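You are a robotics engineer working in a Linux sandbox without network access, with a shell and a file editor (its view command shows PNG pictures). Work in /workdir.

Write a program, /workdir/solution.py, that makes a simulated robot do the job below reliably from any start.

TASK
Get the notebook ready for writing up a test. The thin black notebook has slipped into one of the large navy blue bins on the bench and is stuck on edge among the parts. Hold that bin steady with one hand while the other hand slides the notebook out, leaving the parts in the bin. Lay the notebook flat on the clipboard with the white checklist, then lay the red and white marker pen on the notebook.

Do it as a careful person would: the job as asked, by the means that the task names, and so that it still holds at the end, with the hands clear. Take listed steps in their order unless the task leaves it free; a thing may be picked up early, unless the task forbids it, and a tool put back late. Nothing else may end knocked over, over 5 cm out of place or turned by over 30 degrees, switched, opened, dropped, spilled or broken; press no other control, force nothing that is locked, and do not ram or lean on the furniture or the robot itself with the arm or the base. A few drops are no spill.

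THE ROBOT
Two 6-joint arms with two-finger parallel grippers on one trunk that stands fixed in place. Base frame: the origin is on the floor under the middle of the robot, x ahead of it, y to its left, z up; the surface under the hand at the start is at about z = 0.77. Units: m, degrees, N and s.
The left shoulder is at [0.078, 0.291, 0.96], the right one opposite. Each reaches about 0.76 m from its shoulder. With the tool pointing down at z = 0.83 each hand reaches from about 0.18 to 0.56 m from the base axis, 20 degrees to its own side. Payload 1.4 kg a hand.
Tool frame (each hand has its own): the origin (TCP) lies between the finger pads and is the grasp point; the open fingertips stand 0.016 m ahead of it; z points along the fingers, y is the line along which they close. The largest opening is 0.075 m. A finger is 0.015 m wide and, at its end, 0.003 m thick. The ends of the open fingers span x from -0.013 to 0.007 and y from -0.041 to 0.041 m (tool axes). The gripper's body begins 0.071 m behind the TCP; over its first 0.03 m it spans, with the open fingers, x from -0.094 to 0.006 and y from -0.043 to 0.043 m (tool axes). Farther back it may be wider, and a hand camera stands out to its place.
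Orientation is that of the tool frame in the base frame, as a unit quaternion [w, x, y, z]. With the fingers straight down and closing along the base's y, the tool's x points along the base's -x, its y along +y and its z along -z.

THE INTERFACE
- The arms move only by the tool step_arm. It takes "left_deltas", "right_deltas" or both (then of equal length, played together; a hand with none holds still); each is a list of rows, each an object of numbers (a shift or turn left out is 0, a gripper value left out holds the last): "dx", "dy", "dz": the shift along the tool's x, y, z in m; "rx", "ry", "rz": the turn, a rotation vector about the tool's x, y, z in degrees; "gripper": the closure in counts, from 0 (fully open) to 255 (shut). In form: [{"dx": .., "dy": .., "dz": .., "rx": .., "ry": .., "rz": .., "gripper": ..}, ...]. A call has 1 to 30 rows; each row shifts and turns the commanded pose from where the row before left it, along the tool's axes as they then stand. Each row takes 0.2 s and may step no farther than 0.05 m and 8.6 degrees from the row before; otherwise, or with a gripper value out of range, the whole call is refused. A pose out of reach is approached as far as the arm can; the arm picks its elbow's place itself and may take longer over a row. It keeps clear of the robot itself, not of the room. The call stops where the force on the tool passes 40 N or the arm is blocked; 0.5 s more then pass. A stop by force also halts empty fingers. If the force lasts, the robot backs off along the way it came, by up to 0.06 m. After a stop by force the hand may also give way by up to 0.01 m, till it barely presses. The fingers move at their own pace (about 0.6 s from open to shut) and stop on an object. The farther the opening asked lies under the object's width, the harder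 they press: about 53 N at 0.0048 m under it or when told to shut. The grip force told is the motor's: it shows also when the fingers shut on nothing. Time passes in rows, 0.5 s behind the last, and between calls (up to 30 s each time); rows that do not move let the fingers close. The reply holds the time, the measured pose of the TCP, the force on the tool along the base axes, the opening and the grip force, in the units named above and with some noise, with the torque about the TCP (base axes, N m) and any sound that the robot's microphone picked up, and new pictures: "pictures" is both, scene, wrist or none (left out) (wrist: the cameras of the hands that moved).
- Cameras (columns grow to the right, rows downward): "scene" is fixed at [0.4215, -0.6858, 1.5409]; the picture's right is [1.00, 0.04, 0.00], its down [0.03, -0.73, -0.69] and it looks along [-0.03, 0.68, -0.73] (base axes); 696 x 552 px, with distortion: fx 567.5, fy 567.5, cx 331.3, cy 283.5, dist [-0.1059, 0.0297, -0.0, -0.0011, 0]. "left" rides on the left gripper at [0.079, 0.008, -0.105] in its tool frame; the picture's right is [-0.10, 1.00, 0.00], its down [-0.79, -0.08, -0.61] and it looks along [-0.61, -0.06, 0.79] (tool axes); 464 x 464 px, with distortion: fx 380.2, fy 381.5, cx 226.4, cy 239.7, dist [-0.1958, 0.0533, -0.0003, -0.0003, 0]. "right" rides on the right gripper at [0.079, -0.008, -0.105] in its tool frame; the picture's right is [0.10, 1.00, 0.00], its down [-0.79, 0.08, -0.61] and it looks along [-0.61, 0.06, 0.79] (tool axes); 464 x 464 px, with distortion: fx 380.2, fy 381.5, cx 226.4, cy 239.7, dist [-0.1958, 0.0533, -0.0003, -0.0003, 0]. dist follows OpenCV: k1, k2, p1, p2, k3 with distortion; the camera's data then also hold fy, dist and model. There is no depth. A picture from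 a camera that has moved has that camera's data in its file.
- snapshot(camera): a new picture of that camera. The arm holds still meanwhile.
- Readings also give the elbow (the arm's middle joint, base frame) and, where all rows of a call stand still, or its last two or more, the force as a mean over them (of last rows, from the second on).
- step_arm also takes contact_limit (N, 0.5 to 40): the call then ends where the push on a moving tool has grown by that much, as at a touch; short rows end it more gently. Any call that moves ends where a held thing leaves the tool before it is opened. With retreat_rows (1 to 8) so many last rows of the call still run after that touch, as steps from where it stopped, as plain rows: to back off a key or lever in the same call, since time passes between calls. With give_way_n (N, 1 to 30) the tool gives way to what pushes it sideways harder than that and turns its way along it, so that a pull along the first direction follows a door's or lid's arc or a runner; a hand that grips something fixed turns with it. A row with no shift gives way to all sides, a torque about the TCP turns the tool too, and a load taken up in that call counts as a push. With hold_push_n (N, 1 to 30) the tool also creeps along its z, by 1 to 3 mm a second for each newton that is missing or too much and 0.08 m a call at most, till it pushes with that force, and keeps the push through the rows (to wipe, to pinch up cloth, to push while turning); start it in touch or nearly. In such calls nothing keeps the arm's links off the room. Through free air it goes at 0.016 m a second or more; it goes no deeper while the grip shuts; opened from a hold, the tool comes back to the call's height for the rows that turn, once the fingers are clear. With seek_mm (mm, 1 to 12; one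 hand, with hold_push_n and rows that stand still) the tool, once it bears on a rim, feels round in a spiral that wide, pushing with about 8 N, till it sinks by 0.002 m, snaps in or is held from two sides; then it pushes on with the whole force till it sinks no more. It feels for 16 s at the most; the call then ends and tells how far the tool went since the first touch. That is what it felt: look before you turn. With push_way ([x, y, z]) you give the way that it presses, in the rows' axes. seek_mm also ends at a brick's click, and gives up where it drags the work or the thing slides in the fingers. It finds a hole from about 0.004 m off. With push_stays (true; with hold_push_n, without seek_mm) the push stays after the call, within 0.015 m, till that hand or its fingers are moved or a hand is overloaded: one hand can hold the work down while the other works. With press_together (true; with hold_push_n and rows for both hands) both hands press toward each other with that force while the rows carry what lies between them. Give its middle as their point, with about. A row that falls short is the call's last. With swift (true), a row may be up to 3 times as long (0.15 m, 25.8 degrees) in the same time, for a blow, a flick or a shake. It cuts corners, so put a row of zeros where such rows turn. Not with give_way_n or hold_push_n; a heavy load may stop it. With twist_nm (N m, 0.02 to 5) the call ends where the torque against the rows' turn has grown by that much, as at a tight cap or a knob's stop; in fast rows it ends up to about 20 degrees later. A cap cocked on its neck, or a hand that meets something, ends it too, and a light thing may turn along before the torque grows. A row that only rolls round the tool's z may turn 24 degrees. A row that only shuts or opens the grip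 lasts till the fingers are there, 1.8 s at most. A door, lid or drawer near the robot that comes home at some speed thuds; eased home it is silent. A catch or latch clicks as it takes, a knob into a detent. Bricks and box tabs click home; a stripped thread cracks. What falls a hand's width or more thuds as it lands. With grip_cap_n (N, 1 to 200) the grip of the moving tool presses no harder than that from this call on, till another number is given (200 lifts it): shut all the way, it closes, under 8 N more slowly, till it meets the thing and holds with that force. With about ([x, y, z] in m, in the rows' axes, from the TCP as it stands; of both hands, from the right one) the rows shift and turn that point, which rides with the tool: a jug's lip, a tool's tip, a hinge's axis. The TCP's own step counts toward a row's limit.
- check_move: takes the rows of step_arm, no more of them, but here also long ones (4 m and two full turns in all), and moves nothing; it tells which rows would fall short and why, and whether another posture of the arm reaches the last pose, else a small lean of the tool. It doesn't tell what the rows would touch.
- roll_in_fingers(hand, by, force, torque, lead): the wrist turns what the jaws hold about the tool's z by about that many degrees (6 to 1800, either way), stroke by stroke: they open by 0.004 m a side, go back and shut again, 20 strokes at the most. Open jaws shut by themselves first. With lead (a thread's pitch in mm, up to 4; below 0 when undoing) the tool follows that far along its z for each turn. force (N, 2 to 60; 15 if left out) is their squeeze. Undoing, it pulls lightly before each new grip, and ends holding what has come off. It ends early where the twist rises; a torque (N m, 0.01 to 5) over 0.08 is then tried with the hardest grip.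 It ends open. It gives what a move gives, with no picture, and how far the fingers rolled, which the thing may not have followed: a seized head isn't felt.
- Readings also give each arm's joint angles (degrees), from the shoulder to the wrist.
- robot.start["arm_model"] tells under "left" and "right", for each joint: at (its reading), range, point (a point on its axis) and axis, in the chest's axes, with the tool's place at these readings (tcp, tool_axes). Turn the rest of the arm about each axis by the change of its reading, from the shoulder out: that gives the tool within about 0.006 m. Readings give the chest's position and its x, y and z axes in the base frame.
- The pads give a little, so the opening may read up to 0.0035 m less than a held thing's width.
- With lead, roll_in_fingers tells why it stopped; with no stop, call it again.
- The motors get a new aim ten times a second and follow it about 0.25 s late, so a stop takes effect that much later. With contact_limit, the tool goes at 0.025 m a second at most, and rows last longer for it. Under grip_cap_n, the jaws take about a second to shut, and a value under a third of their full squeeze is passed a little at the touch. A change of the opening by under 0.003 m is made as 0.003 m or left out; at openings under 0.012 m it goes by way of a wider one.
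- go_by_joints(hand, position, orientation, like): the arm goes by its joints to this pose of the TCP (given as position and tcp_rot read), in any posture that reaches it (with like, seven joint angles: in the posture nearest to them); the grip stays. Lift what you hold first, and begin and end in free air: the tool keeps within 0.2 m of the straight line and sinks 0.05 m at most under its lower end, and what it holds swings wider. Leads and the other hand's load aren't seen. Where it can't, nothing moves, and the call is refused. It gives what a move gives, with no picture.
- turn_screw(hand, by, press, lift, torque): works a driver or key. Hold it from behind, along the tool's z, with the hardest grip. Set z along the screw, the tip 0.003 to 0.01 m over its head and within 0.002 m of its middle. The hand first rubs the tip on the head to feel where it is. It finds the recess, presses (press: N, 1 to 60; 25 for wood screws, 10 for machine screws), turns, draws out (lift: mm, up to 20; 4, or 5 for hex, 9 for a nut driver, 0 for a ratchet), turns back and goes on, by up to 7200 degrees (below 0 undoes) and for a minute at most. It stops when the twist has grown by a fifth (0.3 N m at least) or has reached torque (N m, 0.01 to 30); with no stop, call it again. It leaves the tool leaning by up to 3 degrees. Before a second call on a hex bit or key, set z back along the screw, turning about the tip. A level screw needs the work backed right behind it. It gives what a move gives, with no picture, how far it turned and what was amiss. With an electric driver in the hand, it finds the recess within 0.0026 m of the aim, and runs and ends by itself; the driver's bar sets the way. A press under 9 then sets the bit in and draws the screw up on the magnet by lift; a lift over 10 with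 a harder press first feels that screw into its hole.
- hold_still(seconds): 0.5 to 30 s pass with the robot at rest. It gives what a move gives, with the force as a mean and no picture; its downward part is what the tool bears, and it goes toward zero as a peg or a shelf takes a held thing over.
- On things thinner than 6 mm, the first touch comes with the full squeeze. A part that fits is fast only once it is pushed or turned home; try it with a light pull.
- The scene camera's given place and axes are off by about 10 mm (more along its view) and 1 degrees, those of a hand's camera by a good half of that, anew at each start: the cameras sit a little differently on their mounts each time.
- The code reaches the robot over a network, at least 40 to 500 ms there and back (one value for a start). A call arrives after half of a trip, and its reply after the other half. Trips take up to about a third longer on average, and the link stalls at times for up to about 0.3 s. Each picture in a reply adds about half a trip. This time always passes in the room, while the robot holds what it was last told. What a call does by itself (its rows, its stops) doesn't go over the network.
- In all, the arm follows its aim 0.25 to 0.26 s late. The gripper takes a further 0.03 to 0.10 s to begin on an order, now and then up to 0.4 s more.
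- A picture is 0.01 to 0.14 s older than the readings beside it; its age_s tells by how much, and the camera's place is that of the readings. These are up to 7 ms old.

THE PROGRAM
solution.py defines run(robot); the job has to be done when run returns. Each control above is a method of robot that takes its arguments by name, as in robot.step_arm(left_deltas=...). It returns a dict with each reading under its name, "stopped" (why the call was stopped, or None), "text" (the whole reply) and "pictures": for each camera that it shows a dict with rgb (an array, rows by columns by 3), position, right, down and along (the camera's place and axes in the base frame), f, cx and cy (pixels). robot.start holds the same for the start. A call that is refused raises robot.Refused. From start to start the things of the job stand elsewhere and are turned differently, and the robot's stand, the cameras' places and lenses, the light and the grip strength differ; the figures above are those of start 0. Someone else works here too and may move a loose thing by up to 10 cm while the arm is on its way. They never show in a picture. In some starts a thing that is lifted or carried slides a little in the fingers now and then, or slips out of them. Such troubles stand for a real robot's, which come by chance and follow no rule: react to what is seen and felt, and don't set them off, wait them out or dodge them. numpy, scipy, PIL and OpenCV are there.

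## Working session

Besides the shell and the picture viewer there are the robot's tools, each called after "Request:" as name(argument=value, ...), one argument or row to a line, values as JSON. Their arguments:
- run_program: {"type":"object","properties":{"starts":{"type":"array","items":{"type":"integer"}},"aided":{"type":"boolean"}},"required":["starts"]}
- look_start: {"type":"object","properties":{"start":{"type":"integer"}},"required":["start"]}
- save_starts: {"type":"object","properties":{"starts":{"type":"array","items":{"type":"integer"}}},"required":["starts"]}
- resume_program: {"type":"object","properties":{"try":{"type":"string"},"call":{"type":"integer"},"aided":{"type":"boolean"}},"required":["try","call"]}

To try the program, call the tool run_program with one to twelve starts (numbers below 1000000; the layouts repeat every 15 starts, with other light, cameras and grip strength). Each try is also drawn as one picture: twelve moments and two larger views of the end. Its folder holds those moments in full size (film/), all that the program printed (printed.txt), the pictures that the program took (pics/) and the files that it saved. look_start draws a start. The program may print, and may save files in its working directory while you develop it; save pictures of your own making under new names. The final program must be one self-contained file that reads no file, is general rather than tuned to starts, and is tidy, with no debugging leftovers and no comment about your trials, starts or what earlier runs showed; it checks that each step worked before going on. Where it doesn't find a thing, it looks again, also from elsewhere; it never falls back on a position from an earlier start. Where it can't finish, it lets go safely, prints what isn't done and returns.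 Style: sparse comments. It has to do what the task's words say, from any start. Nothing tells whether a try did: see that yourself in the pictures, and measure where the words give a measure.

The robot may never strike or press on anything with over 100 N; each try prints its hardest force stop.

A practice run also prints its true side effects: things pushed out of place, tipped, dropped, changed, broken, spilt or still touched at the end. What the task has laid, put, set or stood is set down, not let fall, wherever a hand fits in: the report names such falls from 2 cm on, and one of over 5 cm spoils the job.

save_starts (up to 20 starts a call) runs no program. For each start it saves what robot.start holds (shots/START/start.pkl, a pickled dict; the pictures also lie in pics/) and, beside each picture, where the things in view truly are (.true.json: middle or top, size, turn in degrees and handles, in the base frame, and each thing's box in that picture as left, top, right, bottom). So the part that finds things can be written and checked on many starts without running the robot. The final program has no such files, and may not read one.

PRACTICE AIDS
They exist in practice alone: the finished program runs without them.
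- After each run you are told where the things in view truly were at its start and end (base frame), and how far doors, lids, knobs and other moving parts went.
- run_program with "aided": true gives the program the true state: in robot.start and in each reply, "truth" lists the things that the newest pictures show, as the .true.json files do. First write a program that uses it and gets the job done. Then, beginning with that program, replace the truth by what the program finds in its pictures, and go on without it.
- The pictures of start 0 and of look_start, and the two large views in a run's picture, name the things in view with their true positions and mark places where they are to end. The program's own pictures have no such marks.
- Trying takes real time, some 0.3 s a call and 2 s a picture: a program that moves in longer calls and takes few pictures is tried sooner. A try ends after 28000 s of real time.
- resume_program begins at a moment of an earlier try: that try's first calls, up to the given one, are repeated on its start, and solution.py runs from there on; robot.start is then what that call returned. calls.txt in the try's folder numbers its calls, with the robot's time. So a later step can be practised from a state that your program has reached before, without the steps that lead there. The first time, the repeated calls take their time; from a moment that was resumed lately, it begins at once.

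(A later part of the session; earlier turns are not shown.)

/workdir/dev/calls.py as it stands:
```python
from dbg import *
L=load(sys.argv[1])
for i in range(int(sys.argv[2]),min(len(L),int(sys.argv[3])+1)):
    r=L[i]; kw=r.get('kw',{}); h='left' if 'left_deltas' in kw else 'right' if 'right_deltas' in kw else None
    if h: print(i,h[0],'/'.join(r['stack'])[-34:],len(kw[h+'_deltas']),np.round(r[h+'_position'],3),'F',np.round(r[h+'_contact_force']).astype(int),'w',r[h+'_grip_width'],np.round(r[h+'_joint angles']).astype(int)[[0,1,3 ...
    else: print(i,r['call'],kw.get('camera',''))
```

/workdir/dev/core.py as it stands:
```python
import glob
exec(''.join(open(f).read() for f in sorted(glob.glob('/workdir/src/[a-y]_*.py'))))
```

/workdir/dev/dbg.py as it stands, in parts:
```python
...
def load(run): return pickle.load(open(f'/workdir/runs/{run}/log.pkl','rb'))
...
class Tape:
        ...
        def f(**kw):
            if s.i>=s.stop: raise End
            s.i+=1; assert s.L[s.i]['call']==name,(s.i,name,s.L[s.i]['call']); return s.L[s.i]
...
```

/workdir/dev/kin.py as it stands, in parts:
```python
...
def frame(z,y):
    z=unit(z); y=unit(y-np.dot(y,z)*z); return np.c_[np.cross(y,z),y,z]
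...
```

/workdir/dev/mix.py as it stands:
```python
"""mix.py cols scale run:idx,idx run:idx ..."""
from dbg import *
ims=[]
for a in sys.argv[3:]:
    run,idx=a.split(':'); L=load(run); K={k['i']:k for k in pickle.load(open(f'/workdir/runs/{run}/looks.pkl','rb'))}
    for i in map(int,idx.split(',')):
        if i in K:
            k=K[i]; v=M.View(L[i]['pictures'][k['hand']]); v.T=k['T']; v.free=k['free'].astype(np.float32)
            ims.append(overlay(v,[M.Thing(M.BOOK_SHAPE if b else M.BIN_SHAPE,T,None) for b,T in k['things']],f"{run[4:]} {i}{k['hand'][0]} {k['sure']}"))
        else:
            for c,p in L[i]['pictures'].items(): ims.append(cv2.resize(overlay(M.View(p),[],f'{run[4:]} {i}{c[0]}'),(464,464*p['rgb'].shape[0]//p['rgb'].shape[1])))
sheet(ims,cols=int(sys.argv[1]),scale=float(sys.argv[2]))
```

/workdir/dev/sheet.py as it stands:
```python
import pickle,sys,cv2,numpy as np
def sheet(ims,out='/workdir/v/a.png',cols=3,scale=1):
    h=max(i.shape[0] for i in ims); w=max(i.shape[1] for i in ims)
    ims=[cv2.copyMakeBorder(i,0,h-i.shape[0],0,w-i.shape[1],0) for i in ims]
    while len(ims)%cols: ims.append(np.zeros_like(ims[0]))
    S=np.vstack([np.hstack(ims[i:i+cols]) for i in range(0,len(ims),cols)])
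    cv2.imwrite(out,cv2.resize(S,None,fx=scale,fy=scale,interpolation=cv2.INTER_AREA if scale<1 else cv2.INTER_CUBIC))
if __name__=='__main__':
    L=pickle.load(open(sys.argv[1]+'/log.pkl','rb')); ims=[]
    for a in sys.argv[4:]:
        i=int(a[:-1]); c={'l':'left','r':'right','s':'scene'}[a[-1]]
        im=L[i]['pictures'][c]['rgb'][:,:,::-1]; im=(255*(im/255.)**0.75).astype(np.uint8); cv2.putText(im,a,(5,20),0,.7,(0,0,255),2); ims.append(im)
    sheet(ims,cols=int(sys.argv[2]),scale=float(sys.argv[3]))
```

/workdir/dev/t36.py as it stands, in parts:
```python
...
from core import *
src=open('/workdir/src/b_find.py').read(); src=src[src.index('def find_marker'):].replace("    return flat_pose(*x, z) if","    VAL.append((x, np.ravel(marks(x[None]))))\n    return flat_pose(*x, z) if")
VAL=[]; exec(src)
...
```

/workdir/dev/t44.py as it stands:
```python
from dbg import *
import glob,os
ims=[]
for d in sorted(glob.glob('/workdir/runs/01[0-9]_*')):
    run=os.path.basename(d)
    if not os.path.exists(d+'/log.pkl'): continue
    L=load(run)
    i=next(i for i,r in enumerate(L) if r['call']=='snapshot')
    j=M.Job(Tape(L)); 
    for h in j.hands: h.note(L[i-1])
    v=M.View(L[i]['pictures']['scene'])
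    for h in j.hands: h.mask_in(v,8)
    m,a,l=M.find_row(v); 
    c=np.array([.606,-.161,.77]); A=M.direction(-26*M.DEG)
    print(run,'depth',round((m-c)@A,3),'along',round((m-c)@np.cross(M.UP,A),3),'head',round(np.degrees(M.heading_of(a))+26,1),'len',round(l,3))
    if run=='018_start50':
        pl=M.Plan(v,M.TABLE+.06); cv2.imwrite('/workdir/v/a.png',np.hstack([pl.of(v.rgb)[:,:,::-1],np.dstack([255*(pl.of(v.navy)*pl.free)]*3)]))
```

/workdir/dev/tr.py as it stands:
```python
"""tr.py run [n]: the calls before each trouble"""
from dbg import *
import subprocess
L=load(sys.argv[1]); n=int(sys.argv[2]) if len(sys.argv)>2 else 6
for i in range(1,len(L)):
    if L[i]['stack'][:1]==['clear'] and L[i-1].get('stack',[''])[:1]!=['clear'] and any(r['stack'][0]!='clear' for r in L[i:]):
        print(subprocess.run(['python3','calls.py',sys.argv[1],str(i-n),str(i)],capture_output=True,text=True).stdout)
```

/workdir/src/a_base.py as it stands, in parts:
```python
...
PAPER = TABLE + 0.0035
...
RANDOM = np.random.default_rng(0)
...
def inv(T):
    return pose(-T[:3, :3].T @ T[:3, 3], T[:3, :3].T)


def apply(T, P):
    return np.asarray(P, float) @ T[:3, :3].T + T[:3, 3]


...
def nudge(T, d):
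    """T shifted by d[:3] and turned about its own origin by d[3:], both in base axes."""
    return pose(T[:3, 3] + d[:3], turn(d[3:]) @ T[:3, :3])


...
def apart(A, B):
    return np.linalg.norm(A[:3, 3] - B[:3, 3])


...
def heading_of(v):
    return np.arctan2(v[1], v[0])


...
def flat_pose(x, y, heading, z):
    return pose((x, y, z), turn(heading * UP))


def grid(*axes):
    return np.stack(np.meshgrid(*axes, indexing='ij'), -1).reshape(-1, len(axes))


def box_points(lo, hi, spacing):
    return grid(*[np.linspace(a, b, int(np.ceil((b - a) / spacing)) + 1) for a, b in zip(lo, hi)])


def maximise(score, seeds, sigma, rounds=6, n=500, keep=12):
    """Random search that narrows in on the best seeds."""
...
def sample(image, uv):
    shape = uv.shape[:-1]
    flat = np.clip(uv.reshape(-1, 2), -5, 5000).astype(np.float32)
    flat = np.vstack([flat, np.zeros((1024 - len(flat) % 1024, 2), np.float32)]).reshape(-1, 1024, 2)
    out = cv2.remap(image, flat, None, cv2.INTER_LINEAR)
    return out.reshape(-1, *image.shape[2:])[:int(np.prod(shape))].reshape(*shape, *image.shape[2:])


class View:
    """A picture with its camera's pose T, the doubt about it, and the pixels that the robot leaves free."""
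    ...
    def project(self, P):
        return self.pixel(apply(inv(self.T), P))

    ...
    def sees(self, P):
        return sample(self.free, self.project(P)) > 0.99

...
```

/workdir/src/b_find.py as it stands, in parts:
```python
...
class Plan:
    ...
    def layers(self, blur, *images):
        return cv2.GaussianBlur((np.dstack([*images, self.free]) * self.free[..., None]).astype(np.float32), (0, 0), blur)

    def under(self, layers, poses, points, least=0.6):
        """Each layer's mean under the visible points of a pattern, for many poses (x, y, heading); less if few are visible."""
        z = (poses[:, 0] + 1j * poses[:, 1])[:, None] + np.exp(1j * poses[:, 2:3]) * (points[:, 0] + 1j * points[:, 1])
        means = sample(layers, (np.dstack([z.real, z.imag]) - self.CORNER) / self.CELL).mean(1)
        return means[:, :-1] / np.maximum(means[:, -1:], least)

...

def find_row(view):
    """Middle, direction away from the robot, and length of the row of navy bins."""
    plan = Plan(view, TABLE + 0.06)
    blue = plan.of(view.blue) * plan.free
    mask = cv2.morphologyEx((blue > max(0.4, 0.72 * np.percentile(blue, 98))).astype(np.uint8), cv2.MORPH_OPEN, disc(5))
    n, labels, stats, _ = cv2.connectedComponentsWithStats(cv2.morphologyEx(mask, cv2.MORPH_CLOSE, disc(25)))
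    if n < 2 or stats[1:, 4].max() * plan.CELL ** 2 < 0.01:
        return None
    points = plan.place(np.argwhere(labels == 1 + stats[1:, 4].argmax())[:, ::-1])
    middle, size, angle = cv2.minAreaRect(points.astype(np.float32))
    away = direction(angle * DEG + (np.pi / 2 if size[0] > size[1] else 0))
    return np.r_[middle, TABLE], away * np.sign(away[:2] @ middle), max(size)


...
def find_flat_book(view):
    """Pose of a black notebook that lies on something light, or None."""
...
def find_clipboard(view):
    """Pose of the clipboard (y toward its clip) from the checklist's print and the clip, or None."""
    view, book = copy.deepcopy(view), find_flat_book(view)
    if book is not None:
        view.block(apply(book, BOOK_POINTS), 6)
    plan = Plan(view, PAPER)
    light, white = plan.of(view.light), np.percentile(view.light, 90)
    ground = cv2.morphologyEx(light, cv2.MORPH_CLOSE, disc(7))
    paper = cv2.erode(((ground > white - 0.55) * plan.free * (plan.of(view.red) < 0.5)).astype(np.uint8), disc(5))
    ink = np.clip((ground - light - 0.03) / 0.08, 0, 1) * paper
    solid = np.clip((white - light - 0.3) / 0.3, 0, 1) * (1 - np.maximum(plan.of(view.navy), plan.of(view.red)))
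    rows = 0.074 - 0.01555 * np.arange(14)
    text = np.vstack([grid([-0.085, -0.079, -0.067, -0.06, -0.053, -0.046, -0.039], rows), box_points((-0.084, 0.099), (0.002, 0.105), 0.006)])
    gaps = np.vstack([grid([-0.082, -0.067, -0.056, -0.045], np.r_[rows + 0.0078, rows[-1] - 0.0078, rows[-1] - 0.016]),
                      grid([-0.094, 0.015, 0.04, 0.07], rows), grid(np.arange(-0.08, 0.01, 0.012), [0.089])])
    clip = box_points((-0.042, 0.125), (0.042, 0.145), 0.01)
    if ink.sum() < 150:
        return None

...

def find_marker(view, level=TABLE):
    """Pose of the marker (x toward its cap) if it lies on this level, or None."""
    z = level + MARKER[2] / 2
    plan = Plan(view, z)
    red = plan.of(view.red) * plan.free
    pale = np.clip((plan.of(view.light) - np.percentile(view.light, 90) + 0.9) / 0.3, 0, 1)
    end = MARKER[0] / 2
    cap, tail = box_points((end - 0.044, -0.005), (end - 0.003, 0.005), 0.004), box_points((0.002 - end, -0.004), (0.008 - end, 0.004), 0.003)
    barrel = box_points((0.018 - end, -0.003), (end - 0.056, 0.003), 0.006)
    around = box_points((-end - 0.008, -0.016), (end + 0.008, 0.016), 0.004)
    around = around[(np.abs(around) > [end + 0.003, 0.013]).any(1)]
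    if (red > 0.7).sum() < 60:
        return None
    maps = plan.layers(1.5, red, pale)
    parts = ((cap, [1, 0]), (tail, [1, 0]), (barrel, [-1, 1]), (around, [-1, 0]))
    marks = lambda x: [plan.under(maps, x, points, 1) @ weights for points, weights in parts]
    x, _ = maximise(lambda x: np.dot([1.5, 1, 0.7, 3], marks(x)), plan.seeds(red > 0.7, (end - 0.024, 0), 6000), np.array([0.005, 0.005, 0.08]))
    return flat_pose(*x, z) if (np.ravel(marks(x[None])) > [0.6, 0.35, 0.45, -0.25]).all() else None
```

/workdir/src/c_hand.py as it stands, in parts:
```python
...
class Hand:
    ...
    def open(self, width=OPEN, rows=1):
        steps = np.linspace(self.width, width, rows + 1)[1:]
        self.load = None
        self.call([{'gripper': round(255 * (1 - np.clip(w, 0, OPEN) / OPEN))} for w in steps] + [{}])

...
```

```bash
cd /workdir/dev; for s in 51 52 57; do echo == $s; python3 tr.py 018_start$s 7; done
```

```text
== 51
150 l take_marker/look/picture 5 [0.484 0.171 0.873] F [-4  0  0] w 0.0745 [ 8 35 86 54 81 98] 
151 snapshot left
152 l take_marker/open 2 [0.485 0.17  0.873] F [-2  0  0] w 0.0495 [ 8 35 86 54 80 98] 
153 l take_marker/slide/follow 4 [0.486 0.18  0.851] F [ 0 -1  2] w 0.0495 [ 6 36 89 50 80 97] 
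154 l take_marker/slide/follow 4 [0.485 0.189 0.825] F [0 0 2] w 0.0495 [ 5 38 92 45 80 96] 
155 l take_marker/slide/follow 2 [0.486 0.187 0.81 ] F [-1  0  2] w 0.0495 [ 6 40 93 42 80 97] 
156 l take_marker/slide/follow 2 [0.494 0.185 0.805] F [0 1 5] w 0.0495 [ 6 40 94 38 80 97] 
157 r clear/withdraw/open 2 [ 0.253 -0.411  1.01 ] F [ 1  1 -2] w 0.0749 [-30 -14 110  70  90   0] 

== 52
137 snapshot left
138 l take_marker/open 2 [0.464 0.188 0.866] F [-2  1  0] w 0.05 [ 25  36  84  59  99 -85] 
139 l take_marker/slide/follow 4 [0.465 0.181 0.847] F [0 0 1] w 0.05 [ 26  38  86  56  99 -84] 
140 l take_marker/slide/follow 4 [0.461 0.172 0.819] F [0 1 1] w 0.05 [ 27  41  88  52  99 -83] 
141 l take_marker/slide/follow 2 [0.463 0.174 0.804] F [-5  2  2] w 0.05 [ 27  43  88  49  99 -84] 
142 l take_marker/slide/follow 2 [0.463 0.176 0.789] F [-1  0  1] w 0.05 [ 27  44  90  46  99 -84] 
143 l take_marker/shut 3 [0.462 0.177 0.787] F [-2  2  1] w 0.0 [ 26  45  90  46  99 -84] 
144 r clear/withdraw/open 2 [ 0.25  -0.413  1.013] F [2 0 1] w 0.0747 [-31 -15 109  71  90  -1] 

== 57
130 l take_marker/open 2 [0.483 0.071 0.864] F [ 4 -3  1] w 0.0502 [28 51 56 63 97 30] 
131 l take_marker/slide/follow 4 [0.497 0.071 0.844] F [-11   5  -2] w 0.0502 [28 56 52 62 97 29] 
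132 l take_marker/slide/follow 4 [0.515 0.073 0.824] F [-13   7   0] w 0.0502 [26 62 46 62 97 28] 
133 l take_marker/slide/follow 2 [0.515 0.074 0.812] F [ 1 -1  1] w 0.0502 [26 62 47 60 97 28] 
134 l take_marker/slide/follow 2 [0.519 0.074 0.805] F [-2  1  0] w 0.0502 [26 64 46 60 97 27] 
135 l take_marker/slide/follow 2 [0.518 0.074 0.794] F [ 4 -3  2] w 0.0502 [26 64 48 58 97 27] 
136 l take_marker/shut 3 [0.516 0.074 0.79 ] F [1 0 1] w 0.0 [26 65 48 58 96 28] 
137 r clear/withdraw/open 2 [ 0.25  -0.411  1.012] F [2 0 0] w 0.0748 [-30 -15 110  70  90   0] 
```

```bash
cd /workdir/dev; sed -i "s/r\['call'\]=='snapshot'/r.get('call')=='snapshot'/; s/01\[0-9\]_/01[3-9]_/" t44.py; python3 t44.py 2>&1 | awk '{print $3,$5,$7,$9}' | paste - - - - - - ; cat > t45.py <<'E'
from dbg import *
for run in sys.argv[1:]:
    L=load(run); K=pickle.load(open(f'/workdir/runs/{run}/looks.pkl','rb'))
    for k in K:
        if 'take_marker' in k['stack']:
            v=M.View(L[k['i']]['pictures'][k['hand']]); v.T=k['T']; v.free=k['free'].astype(np.float32)
            T=M.find_marker(v); print(run,k['i'],k['stack'][1:-1],k['sure'],None if T is None else (T[:2,3].round(3),round(np.degrees(M.heading_of(T[:,0])))))
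E
python3 t45.py 018_start51 018_start52 018_start57 018_start59
```

```text
global imwrite_ depth for	0.013 -0.021 0.0 0.691	0.011 0.058 0.9 0.694	0.006 -0.021 0.4 0.675	0.013 0.024 0.8 0.665	0.005 0.054 -0.3 0.732
0.009 -0.033 0.7 0.682	-0.005 -0.0 -0.3 0.678	0.014 -0.017 -0.2 0.672	0.026 -0.047 0.9 0.708	0.002 0.023 0.2 0.673	0.017 -0.003 0.0 0.663
0.023 0.011 -0.3 0.641	0.018 0.016 0.6 0.648	0.012 -0.018 0.5 0.65	0.012 -0.053 1.4 0.775	0.046 -0.036 0.9 0.758	-0.037 -0.0 -0.7 0.68
0.016 -0.016 0.4 0.726	0.01 0.012 0.7 0.672	0.011 -0.036 1.0 0.615	-0.006 0.012 -0.6 0.659	0.014 -0.051 -0.1 0.794	0.01 -0.045 0.6 0.723
-0.002 0.024 -1.1 0.685	0.004 0.005 0.6 0.695	0.001 -0.056 1.0 0.774	-0.014 0.011 0.6 0.671	0.022 0.063 -0.6 0.745	0.004 -0.037 0.2 0.711
0.01 -0.025 0.4 0.645	0.025 0.006 0.3 0.698	0.016 0.049 0.3 0.718	0.0 0.027 0.3 0.679	0.02 0.021 0.1 0.626	0.007 -0.019 0.7 0.712
-0.007 0.012 5.4 0.691	0.026 0.035 -0.0 0.692	0.012 -0.036 -0.6 0.731			
018_start51 130 ['scan', 'peer', 'look'] True None
018_start51 134 ['scan', 'peer', 'look'] True None
018_start51 138 ['scan', 'peer', 'look'] True None
018_start51 141 ['scan', 'peer', 'look'] True None
018_start51 144 ['scan', 'peer', 'look'] True None
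018_start51 148 ['scan', 'peer', 'look'] True (array([0.495, 0.172]), 90)
018_start51 151 ['look'] False (array([0.493, 0.174]), 91)
018_start51 172 ['scan', 'peer', 'look'] True (array([0.522, 0.114]), 90)
018_start51 175 ['look'] True (array([0.522, 0.116]), 90)
018_start52 131 ['scan', 'peer', 'look'] True None
018_start52 134 ['scan', 'peer', 'look'] True (array([0.466, 0.178]), -109)
018_start52 137 ['look'] False (array([0.469, 0.178]), -110)
018_start52 159 ['scan', 'peer', 'look'] True (array([0.532, 0.119]), -103)
018_start52 162 ['look'] True (array([0.532, 0.12 ]), -103)
018_start57 126 ['scan', 'peer', 'look'] True (array([0.53 , 0.076]), 4)
018_start57 129 ['look'] True (array([0.53 , 0.076]), 4)
018_start57 151 ['scan', 'peer', 'look'] True None
018_start57 155 ['scan', 'peer', 'look'] True None
018_start57 159 ['scan', 'peer', 'look'] True None
018_start57 163 ['scan', 'peer', 'look'] True None
018_start57 166 ['scan', 'peer', 'look'] True None
018_start57 170 ['scan', 'peer', 'look'] True (array([0.473, 0.144]), 7)
018_start57 173 ['look'] False (array([0.47 , 0.147]), 8)
018_start59 187 ['look'] True (array([0.459, 0.045]), -175)
018_start59 212 ['scan', 'peer', 'look'] True (array([0.452, 0.048]), -175)
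018_start59 216 ['look'] True (array([0.458, 0.047]), -175)
```

```bash
cd /workdir/dev; cat > t46.py <<'E'
from dbg import *
for run in sys.argv[1:]:
    L=load(run); K=pickle.load(open(f'/workdir/runs/{run}/looks.pkl','rb'))
    for k in K:
        if 'view_board' in k['stack']:
            v=M.View(L[k['i']]['pictures'][k['hand']]); v.T=k['T']; v.free=k['free'].astype(np.float32)
            T=M.find_clipboard(v); B=M.find_flat_book(v); f=lambda T:None if T is None else (T[:2,3].round(3).tolist(),round(np.degrees(M.heading_of(T[:,0]))))
            print(run[9:],k['i'],k['hand'][0],k['stack'][:-2],k['sure'],f(T),f(B))
E
python3 t46.py 018_start59 018_start60
```

```text
59 29 r ['view_board', 'scan', 'peer'] True ([0.373, -0.186], -27) None
59 32 r ['view_board', 'peer'] True ([0.36, -0.179], -27) None
59 97 l ['lay_book', 'view_board', 'peer'] True ([0.36, -0.18], -27) None
59 104 l ['lay_book', 'view_board', 'peer'] True ([0.36, -0.179], -27) None
59 124 r ['view_board', 'peer'] True None ([0.344, -0.148], 139)
59 127 r ['view_board', 'scan', 'peer'] True None ([0.344, -0.149], 140)
59 130 r ['view_board', 'scan', 'peer'] True None None
59 133 r ['view_board', 'scan', 'peer'] True None None
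59 137 l ['view_board', 'scan', 'peer'] True None None
59 140 l ['view_board', 'scan', 'peer'] True None None
59 144 r ['view_board', 'scan', 'peer'] True None ([0.342, -0.149], -41)
59 147 r ['view_board', 'scan', 'peer'] True None ([0.343, -0.145], 139)
59 151 l ['view_board', 'scan', 'peer'] True None None
59 154 l ['view_board', 'scan', 'peer'] True None None
59 184 r ['view_board', 'peer'] True ([0.36, -0.178], -27) ([0.345, -0.148], -41)
59 207 r ['view_board', 'peer'] True ([0.36, -0.178], -27) ([0.345, -0.148], -41)
59 243 r ['view_board', 'peer'] True ([0.353, -0.191], -26) ([0.345, -0.148], 139)
59 246 r ['view_board', 'scan', 'peer'] True None ([0.344, -0.148], -40)
59 249 r ['view_board', 'scan', 'peer'] True None None
59 252 r ['view_board', 'scan', 'peer'] True None None
59 256 l ['view_board', 'scan', 'peer'] True None None
59 259 l ['view_board', 'scan', 'peer'] True None None
59 264 r ['view_board', 'scan', 'peer'] True None ([0.342, -0.148], 139)
59 267 r ['view_board', 'scan', 'peer'] True None ([0.343, -0.144], -41)
59 271 l ['view_board', 'scan', 'peer'] True None None
59 274 l ['view_board', 'scan', 'peer'] True None None
59 280 r ['view_board', 'peer'] True ([0.353, -0.192], -26) ([0.345, -0.148], -41)
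59 283 r ['view_board', 'scan', 'peer'] True None ([0.344, -0.148], -40)
59 286 r ['view_board', 'scan', 'peer'] True None None
59 289 r ['view_board', 'scan', 'peer'] True None None
59 293 l ['view_board', 'scan', 'peer'] True None None
59 296 l ['view_board', 'scan', 'peer'] True None None
59 301 r ['view_board', 'scan', 'peer'] True None ([0.342, -0.148], -41)
59 304 r ['view_board', 'scan', 'peer'] True None ([0.343, -0.144], -41)
59 308 l ['view_board', 'scan', 'peer'] True None None
59 311 l ['view_board', 'scan', 'peer'] True None None
59 317 r ['view_board', 'peer'] True ([0.353, -0.191], -26) ([0.344, -0.148], 139)
60 26 r ['view_board', 'scan', 'peer'] True None None
60 29 r ['view_board', 'scan', 'peer'] True ([0.358, -0.158], -25) None
60 32 r ['view_board', 'peer'] True ([0.358, -0.158], -25) None
60 94 l ['lay_book', 'view_board', 'peer'] True ([0.359, -0.159], -25) None
60 102 l ['lay_book', 'view_board', 'peer'] True ([0.377, -0.165], -24) None
60 115 l ['lay_book', 'view_board', 'peer'] True ([0.358, -0.158], -25) None
60 122 l ['lay_book', 'view_board', 'peer'] True ([0.375, -0.166], -25) None
60 141 r ['view_board', 'peer'] True ([0.358, -0.158], -25) ([0.378, -0.166], -75)
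60 178 r ['view_board', 'peer'] True ([0.358, -0.158], -25) ([0.377, -0.166], -75)
```

```bash
cd /workdir/dev; python3 mix.py 3 0.9 018_start59:124,184,243 018_start60:94,102,122
```

```text
(no output)
```

View /workdir/v/a.png

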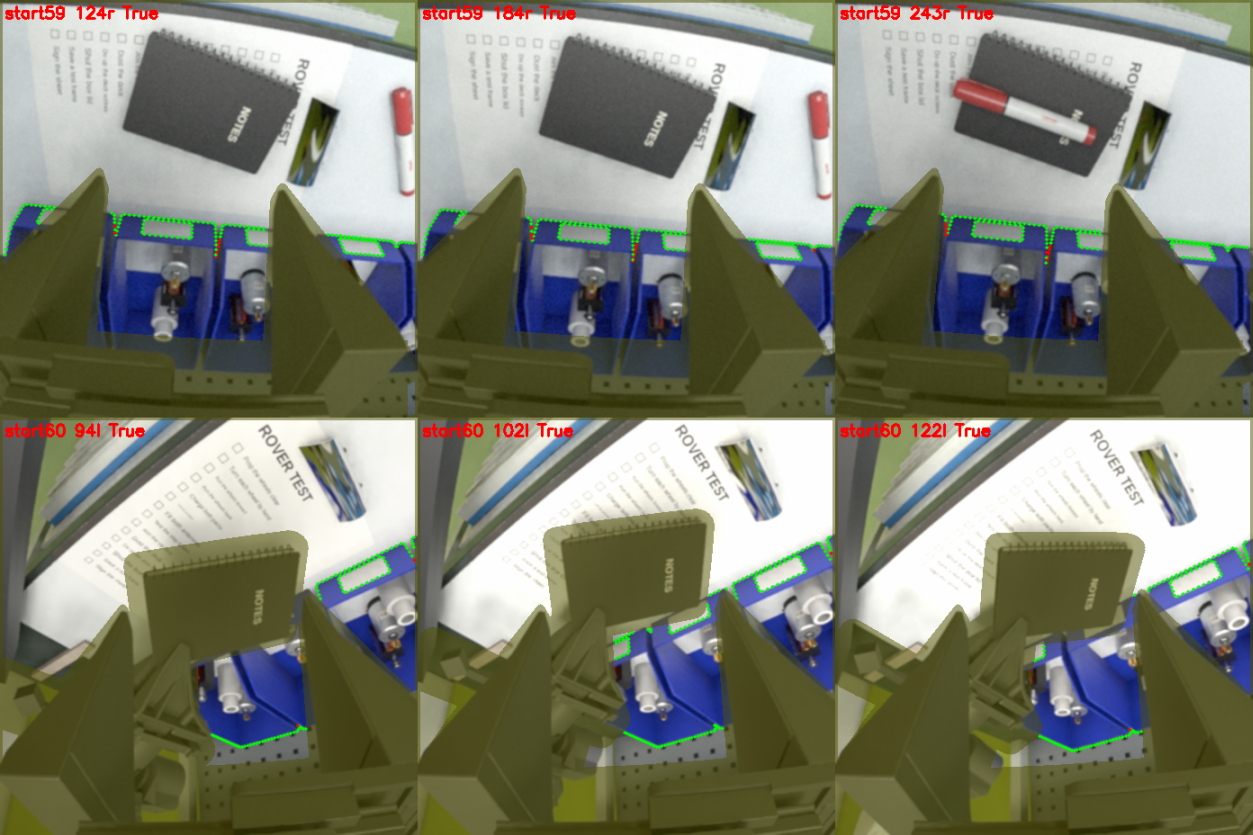

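```bash
cd /workdir/dev; python3 calls.py 018_start59 60 122 | cut -c1-125 | grep -v -E "picture|travel" | sed -n 1,45p; python3 calls.py 018_start59 188 197;  python3 mix.py 4 0.7 018_start59:$(python3 -c "
from dbg import *
L=load('018_start59'); print(','.join([str(i) for i,r in enumerate(L) if r['call']=='snapshot' and 80<i<110][-4:]))")
```

```text
61 snapshot right
62 r take_out_book/close_in/open 2 [0.597 0.068 0.911] F [-5 -3  2] w 0.034 [ 36  51  62  20 109  85] 
63 r ake_out_book/close_in/slide/follow 2 [0.606 0.068 0.898] F [-8 -5  0] w 0.034 [ 35  54  59  20 109  84] 
64 r ake_out_book/close_in/slide/follow 2 [0.622 0.071 0.895] F [-10  -7  -1] w 0.034 [ 34  59  52  22 108  84] 
65 r ake_out_book/close_in/slide/follow 2 [0.631 0.072 0.881] F [-10  -5   0] w 0.034 [ 34  63  47  24 108  84] 
66 r ake_out_book/close_in/slide/follow 3 [0.64  0.074 0.871] F [-10  -5   1] w 0.034 [ 34  67  41  25 107  84] 
67 r ke_out_book/close_in/settle/follow 1 [0.642 0.073 0.873] F [-8 -4  0] w 0.034 [ 33  68  40  26 108  84] 
68 r take_out_book/shut 3 [0.643 0.074 0.873] F [-6 -5  0] w 0.0125 [ 33  68  38  27 108  84] 
69 r take_out_book/slide/follow 3 [0.634 0.072 0.875] F [ 8  5 -1] w 0.0125 [ 34  65  45  24 108  84] 
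70 r take_out_book/slide/follow 3 [0.622 0.07  0.887] F [15  8 -1] w 0.0125 [ 34  61  49  25 108  84] 
71 r take_out_book/slide/follow 3 [0.612 0.069 0.9  ] F [ 9  6 -2] w 0.0125 [ 35  56  54  23 108  85] 
72 r take_out_book/slide/follow 2 [0.603 0.069 0.906] F [-1  0 -3] w 0.0125 [ 35  54  57  24 109  85] 
73 r take_out_book/slide/follow 3 [0.593 0.064 0.919] F [7 4 1] w 0.0149 [ 36  50  61  23 109  85] 
74 r take_out_book/slide/follow 2 [0.581 0.064 0.925] F [ 9  6 -1] w 0.0125 [ 36  48  65  23 110  86] 
75 r take_out_book/slide/follow 2 [0.574 0.063 0.937] F [10  6 -1] w 0.0125 [ 37  45  66  24 110  86] 
76 r take_out_book/slide/follow 2 [0.564 0.063 0.948] F [ 7  4 -2] w 0.0125 [ 37  42  68  24 110  86] 
77 r take_out_book/slide/follow 2 [0.553 0.062 0.959] F [ 2  1 -3] w 0.0125 [ 38  40  71  24 111  87] 
78 r take_out_book/slide/follow 2 [0.543 0.058 0.964] F [ 0 -1 -3] w 0.0125 [ 38  38  73  25 112  88] 
79 r take_out_book/slide/follow 2 [0.537 0.058 0.979] F [ 4  3 -2] w 0.0125 [ 39  35  73  26 112  88] 
82 l take_out_book/withdraw/open 3 [0.698 0.13  0.872] F [-4  2 -1] w 0.0337 [ 13  62  49  19  81 -10] 
83 l ake_out_book/withdraw/slide/follow 5 [0.68  0.137 0.882] F [ 1 -1  0] w 0.0337 [ 13  55  58  17  81 -10] 
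84 l ake_out_book/withdraw/slide/follow 4 [0.669 0.146 0.902] F [ 5 -2  0] w 0.0337 [ 12  50  64  15  80 -11] 
85 l ake_out_book/withdraw/slide/follow 3 [0.649 0.152 0.917] F [ 8 -2 -1] w 0.0337 [ 12  44  72  14  80 -11] 
86 l ake_out_book/withdraw/slide/follow 3 [0.636 0.162 0.932] F [ 6 -1  0] w 0.0337 [ 11  39  76  14  80 -11] 
87 l take_out_book/withdraw/open 2 [0.635 0.163 0.931] F [ 5 -1  0] w 0.0749 [ 11  39  76  14  79 -11] 
89 snapshot left
92 snapshot right
93 r lay_book/slide/follow 4 [ 0.334 -0.231  0.921] F [0 0 1] w 0.0125 [-20   9 135  27  24  16] 
94 r lay_book/slide/follow 4 [ 0.332 -0.231  0.892] F [0 0 0] w 0.0125 [-20  14 138  19  24  15] 
97 snapshot left
99 snapshot right
100 r lay_book/slide/follow 3 [ 0.334 -0.231  0.871] F [-1  0  0] w 0.0125 [-20  19 138  13  24  15] 
101 r lay_book/slide/follow 3 [ 0.334 -0.231  0.854] F [ 0 -2  1] w 0.0125 [-20  22 139   8  24  16] 
104 snapshot left
105 r lay_book/settle/follow 1 [ 0.334 -0.23   0.852] F [ 0  0 -1] w 0.0125 [-20  23 139   8  24  16] 
106 r lay_book/settle/follow 1 [ 0.334 -0.23   0.852] F [ 2 -3 -3] w 0.0125 [-20  23 140   8  24  16] 
107 r lay_book/settle/follow 1 [ 0.334 -0.231  0.853] F [-1  1 -2] w 0.0125 [-20  23 139   9  24  15] 
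108 r lay_book/settle/follow 1 [ 0.335 -0.232  0.854] F [-1  0  1] w 0.0125 [-20  23 139   8  24  15] 
109 r lay_book/open 6 [ 0.335 -0.232  0.853] F [-1  2  0] w 0.0597 [-20  23 139   9  24  15] 
110 r lay_book/slide/follow 4 [ 0.335 -0.228  0.843] F [-1 -3 -2] w 0.0601 [-17  21 139   8  31  18] 
111 r lay_book/slide/follow 4 [ 0.336 -0.223  0.833] F [ 0 -1 -1] w 0.0597 [-14  20 138  10  37  20] 
112 r lay_book/slide/follow 4 [ 0.338 -0.22   0.825] F [ 1 -1 -5] w 0.0597 [-11  19 137  11  44  22] 
113 r lay_book/slide/follow 4 [ 0.337 -0.214  0.814] F [-1 -1  0] w 0.0597 [ -7  20 136  13  51  25] 
114 r lay_book/slide/follow 3 [ 0.332 -0.23   0.814] F [ 4  1 -2] w 0.0597 [-10  20 136  15  50  21] 
115 r lay_book/slide/follow 3 [ 0.323 -0.247  0.815] F [ 1  1 -1] w 0.0597 [-14  19 136  18  49  16] 
188 r take_marker/open 2 [0.405 0.045 0.851] F [-6 -5 -1] w 0.0498 [ 46  48  65  54 102  41] 
189 r take_marker/slide/follow 4 [0.425 0.049 0.836] F [-5 -3  0] w 0.0498 [ 44  54  59  54 101  39] 
190 r take_marker/slide/follow 4 [0.441 0.046 0.819] F [-10  -8   0] w 0.0498 [ 43  58  54  55 100  37] 
191 r take_marker/slide/follow 2 [0.451 0.054 0.812] F [-1  0  2] w 0.0498 [ 42  61  51  54 100  36] 
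192 r take_marker/slide/follow 2 [0.449 0.048 0.797] F [1 2 0] w 0.0498 [ 42  62  51  54 100  36] 
193 r take_marker/slide/follow 2 [0.454 0.052 0.79 ] F [-6 -5  1] w 0.0498 [ 42  64  50  53 100  36] 
194 r take_marker/shut 3 [0.457 0.054 0.791] F [0 1 1] w 0.0158 [ 42  64  50  52 100  36] 
195 r take_marker/slide/follow 2 [0.452 0.049 0.814] F [-8 -6 -3] w 0.0158 [ 42  63  46  58 100  36] 
196 r take_marker/slide/follow 3 [0.454 0.051 0.819] F [ 0 -1  1] w 0.0 [ 42  62  46  58 100  36] stopped in row 1 (right hand): the held thing left the tool; the commanded pose is now the measured one
197 l clear/withdraw/open 2 [0.249 0.408 1.007] F [-1  0  0] w 0.0749 [-30 -16 111  70  90   0] 
```

View /workdir/v/a.png

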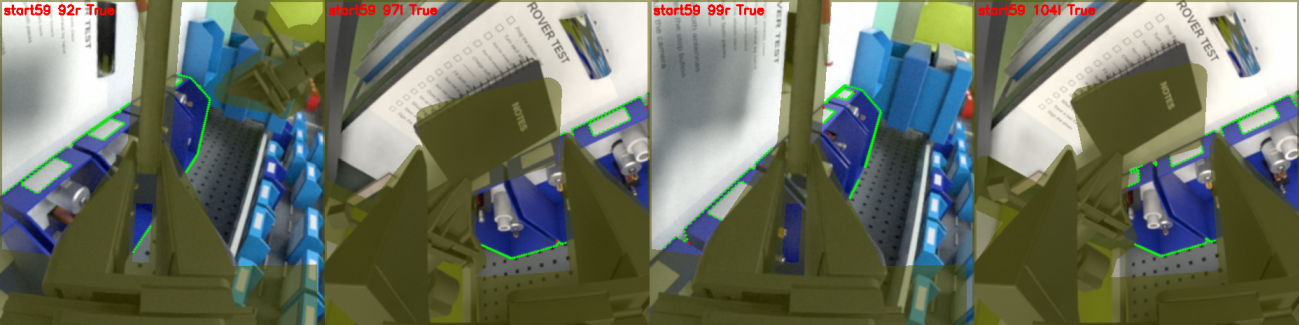

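```bash
cd /workdir/dev; cat > mkset.py <<'E'
"""collect the view_board pictures with the true board pose in each run's map frame"""
from dbg import *
import glob,os
S=[]
for d in sorted(glob.glob('/workdir/runs/01[5-9]_*')+glob.glob('/workdir/runs/02*')):
    run=os.path.basename(d); L=load(run); K=pickle.load(open(d+'/looks.pkl','rb'))
    for k in K:
        if 'view_board' in k['stack'] and k['sure']:
            bins=[T for b,T in k['things'] if not b]
            if len(bins)<5: continue
            bins.sort(key=lambda T:T[1,3]); mid=bins[2]
            h=M.heading_of(bins[4][:3,3]-bins[0][:3,3])-np.pi/2
            F=M.flat_pose(*mid[:2,3],h,0)@M.inv(M.flat_pose(.606,-.161,-26*M.DEG,0))
            S.append(dict(run=run,i=k['i'],stack=k['stack'],pic=L[k['i']]['pictures'][k['hand']],T=k['T'],free=k['free'],board=F@M.flat_pose(.355,-.168,-26*M.DEG,M.PAPER),late=any('lay_book' in r.get('stack',[]) for r in L[:k['i']])))
pickle.dump(S,open('/workdir/dev/boards.pkl','wb')); print(len(S))
E
python3 mkset.py; cat > t47.py <<'E'
from dbg import *
import time
S=pickle.load(open('boards.pkl','rb')); t=time.time(); out={}
for s in S:
    if 'scan' in s['stack'] and len(sys.argv)<3: continue
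    v=M.View(s['pic']); v.T=s['T']; v.free=s['free'].astype(np.float32)
    kind='laying' if 'lay_book' in s['stack'] else 'late' if s['late'] else 'first'
    mode=sys.argv[1]
    T=M.find_clipboard(v) if mode=='none' else M.find_clipboard(v,s['board'] if mode=='true' else M.nudge(s['board'],np.array([.04,.04,0,0,0,.1])))
    e=None if T is None else M.apply(M.inv(s['board']),T[:3,3])[:2]
    out.setdefault(kind,[]).append(9 if e is None else np.linalg.norm(e))
    if e is None or np.linalg.norm(e)>.008: print(s['run'],s['i'],kind,e)
for k,e in out.items(): e=np.array(e); print(k,len(e),'none',(e==9).sum(),'median',np.median(e).round(4),'bad',((e>.008)&(e<9)).sum())
print(time.time()-t)
E
python3 t47.py none
```

```text
Traceback (most recent call last):
  File "/workdir/dev/mkset.py", line 6, in <module>
    run=os.path.basename(d); L=load(run); K=pickle.load(open(d+'/looks.pkl','rb'))
                               ~~~~^^^^^
  File "/workdir/dev/dbg.py", line 5, in load
    def load(run): return pickle.load(open(f'/workdir/runs/{run}/log.pkl','rb'))
                                      ~~~~^^^^^^^^^^^^^^^^^^^^^^^^^^^^^^^^^^^^^
FileNotFoundError: [Errno 2] No such file or directory: '/workdir/runs/016_start15/log.pkl'
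Traceback (most recent call last):
  File "/workdir/dev/t47.py", line 3, in <module>
    S=pickle.load(open('boards.pkl','rb')); t=time.time(); out={}
                  ~~~~^^^^^^^^^^^^^^^^^^^
FileNotFoundError: [Errno 2] No such file or directory: 'boards.pkl'
```

```bash
cd /workdir/dev; sed -i "s/^    run=os.path.basename(d); L=load(run)/    if not os.path.exists(d+'\/looks.pkl'): continue\n    run=os.path.basename(d); L=load(run)/" mkset.py; python3 mkset.py; python3 t47.py none
```

```text
231
015_start17 32 first [0.0201 0.0011]
015_start17 120 late None
015_start17 126 late [0.0201 0.0009]
015_start17 149 late [0.0203 0.0006]
015_start17 172 late [0.0201 0.0005]
015_start17 195 late [0.0202 0.0007]
015_start22 98 laying None
015_start24 148 late None
015_start24 159 late None
017_start39 163 late None
017_start48 108 laying [0.0189 0.0018]
018_start52 108 laying [0.0207 0.0022]
018_start59 184 late None
018_start59 243 late None
018_start59 280 late None
018_start59 317 late [ 0.0008 -0.0143]
018_start60 102 laying [0.0215 0.0015]
018_start60 122 laying [0.02   0.0006]
018_start61 120 late [-0.1048 -0.0544]
018_start61 176 late None
first 30 none 0 median 0.0019 bad 1
laying 60 none 1 median 0.0025 bad 4
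late 80 none 8 median 0.0018 bad 6
57.41421151161194
```

```bash
cd /workdir/dev; cat > t48.py <<'E'
from dbg import *
S=pickle.load(open('boards.pkl','rb'))
g=np.dstack(np.meshgrid(np.arange(-.14,.14,.001),np.arange(.19,-.19,-.001))); g=np.dstack([g,0*g[...,0]])
acc={}; ims=[]
for s in S:
    v=M.View(s['pic']); v.T=s['T']; v.free=s['free'].astype(np.float32)
    kind='laying' if 'lay_book' in s['stack'] else 'late' if s['late'] else 'first'
    if 'scan' in s['stack']: continue
    T=M.find_clipboard(v)
    ok=T is not None and M.apart(T,s['board'])<.008
    if ok and kind!='late':
        uv=v.project(M.apply(T,g)); im=M.sample(v.rgb,uv); f=M.sample(v.free,uv)>.99
        a=acc.setdefault(kind,[0,0]); a[0]=a[0]+im*f[...,None]; a[1]=a[1]+f[...,None]
    if (s['run'][-7:],s['i']) in (('start17',32),('start17',120),('start24',148),('start60',102),('start61',120),('start22',98)):
        uv=v.project(M.apply(s['board'],g)); im=M.sample(v.rgb,uv)*(.5+.5*M.sample(v.free,uv))[...,None]; ims.append(im)
ims=[a/np.maximum(b,1) for a,b in acc.values()]+ims
sheet([np.ascontiguousarray(np.clip(i[:,:,::-1],0,255).astype(np.uint8)) for i in ims],cols=4,scale=1.1)
E
python3 t48.py
```

```text
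(no output)
```

View /workdir/v/a.png

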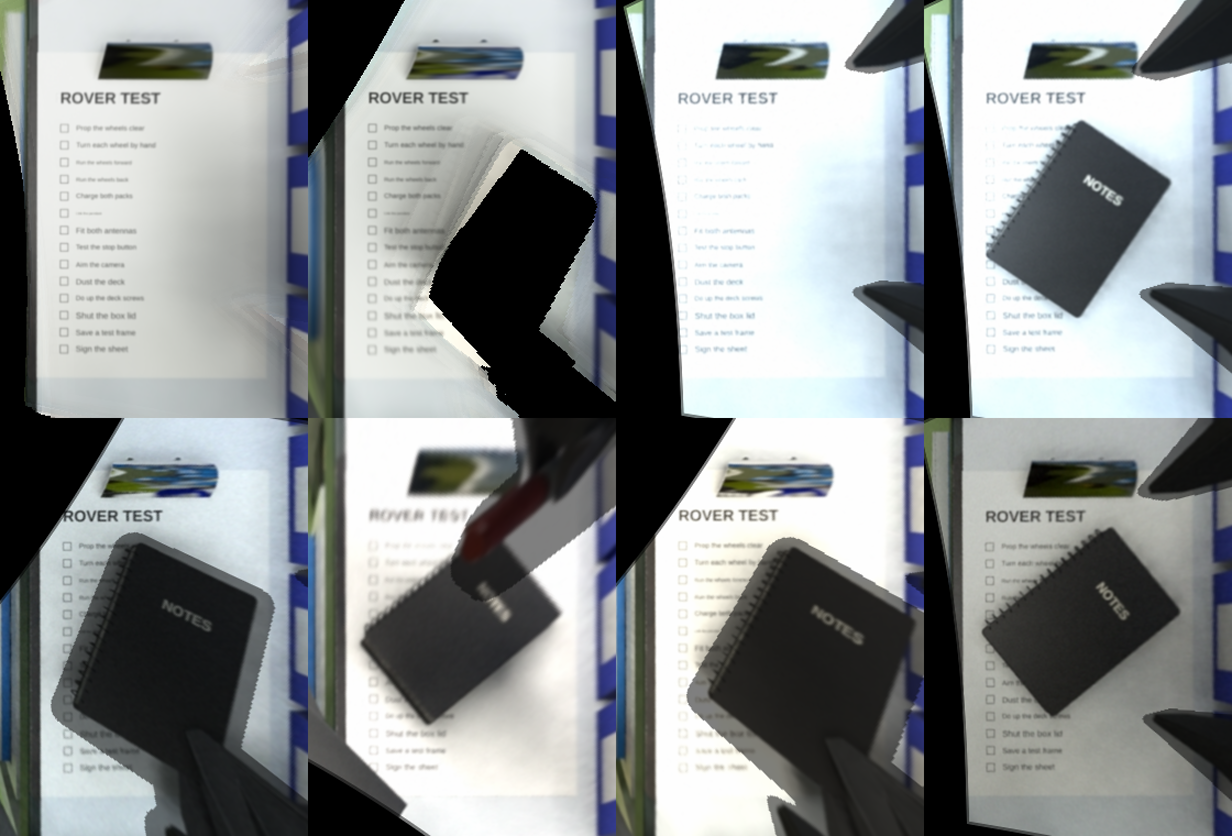

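```bash
cd /workdir; python3 - <<'E'
p='src/b_find.py'; s=open(p).read()
old=s[s.index("    solid = np.clip((white - light - 0.3)"):s.index("def find_marker(")]
new='''    solid = np.clip((white - ground - 0.4) / 0.3, 0, 1)
    rows = 0.074 - 0.01555 * np.arange(14)
    text = grid([-0.085, -0.079, -0.067, -0.06, -0.053, -0.046, -0.039], rows)
    gaps = np.vstack([grid([-0.082, -0.067, -0.056, -0.045], rows - 0.0078), grid([-0.094, 0.015, 0.04, 0.07], rows)])
    title, clip = (np.array([-0.083, 0.098]), np.array([0.003, 0.104])), (np.array([-0.04, 0.125]), np.array([0.042, 0.144]))
    parts = ((text, [0.6, -0.1]), (gaps, [-0.6, -0.2]), (box_points(*title, 0.006), [0.4, -0.1]), (frame(*title, 0.008), [-0.4, -0.1]),
             (box_points(*clip, 0.01), [0, 0.3]), (frame(*clip, 0.013), [0, -0.3]))
    if ink.sum() < 150:
        return None

    def scorer(blur):
        maps = plan.layers(blur, ink, solid)
        return lambda x: sum(plan.under(maps, x, points, 0.4) @ weights for points, weights in parts)

    seeds = np.vstack([plan.seeds(ink > 0.5, anchor, 4000) for anchor in ((-0.055, 0), np.mean(title, 0))])
    rough = maximise(scorer(2.5), seeds, np.array([0.012, 0.012, 0.12]))[0]
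    shifts = np.arange(-6, 7)[:, None] * 0.01555 / 2 * np.r_[-np.sin(rough[2]), np.cos(rough[2]), 0]
    seeds = (rough + shifts[:, None] + RANDOM.normal(size=(1, 150, 3)) * [0.003, 0.003, 0.04]).reshape(-1, 3)
    x, value = maximise(scorer(0.8), seeds, np.array([0.002, 0.002, 0.02]), 4)
    global DBG; DBG = value
    return flat_pose(*x, PAPER) if value > 0.0 else None


'''
s=s.replace(old,new)
s=s.replace('''def find_row(view):''','''def frame(lo, hi, gap):
    """Points along a line that runs round a rectangle at this distance."""
    points = box_points(lo - gap, hi + gap, 0.007)
    return points[((points < lo - 0.99 * gap) | (points > hi + 0.99 * gap)).any(1)]


def find_row(view):''')
open(p,'w').write(s)
E
cd dev; cat > t47.py <<'E'
from dbg import *
import time
from multiprocessing import Pool
S=pickle.load(open('boards.pkl','rb')); t=time.time(); cv2.setNumThreads(1)
def f(s):
    v=M.View(s['pic']); v.T=s['T']; v.free=s['free'].astype(np.float32); M.DBG=0
    kind='scan' if 'scan' in s['stack'] else 'laying' if 'lay_book' in s['stack'] else 'late' if s['late'] else 'first'
    T=M.find_clipboard(v)
    e=np.full(2,9.) if T is None else M.apply(M.inv(s['board']),T[:3,3])[:2]
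    return s['run'],s['i'],kind,e,M.DBG,v.sees(M.apply(s['board'],M.box_points((-.08,.1,0),(.04,.14,0),.02))).mean()
R=Pool(2).map(f,S)
for k in ('first','laying','late','scan'):
    r=[x for x in R if x[2]==k]; good=np.array([x[4] for x in r if np.linalg.norm(x[3])<.008])
    print(k,len(r),'good',len(good),np.sort(good)[:8].round(2),np.median(good).round(2))
    for x in sorted([x for x in r if np.linalg.norm(x[3])>=.008],key=lambda x:-x[4])[:7]: print('   ',x[0],x[1],x[3].round(3),round(x[4],2),round(x[5],2))
print(time.time()-t)
E
python3 t47.py
```

```text
first 30 good 30 [0.79 0.82 0.85 0.92 0.92 0.94 0.97 0.98] 1.0
laying 60 good 60 [0.68 0.73 0.78 0.79 0.84 0.85 0.85 0.86] 0.92
late 80 good 79 [0.37 0.71 0.74 0.74 0.74 0.75 0.79 0.79] 0.96
    015_start24 148 [0.012 0.005] 0.64 0.82
scan 61 good 35 [0.33 0.35 0.36 0.52 0.54 0.54 0.76 0.77] 0.92
    015_start15 30 [0.015 0.002] 0.8 0.75
    015_start17 29 [0.014 0.001] 0.73 0.86
    018_start57 26 [0.008 0.002] 0.71 0.86
    018_start54 26 [ 0.011 -0.001] 0.53 0.21
    018_start61 179 [ 0.02  -0.002] 0.53 0.21
    018_start59 267 [-0.277  0.03 ] 0.35 1.0
    018_start59 264 [0.01 0.27] 0.29 0.89
33.384180545806885
```

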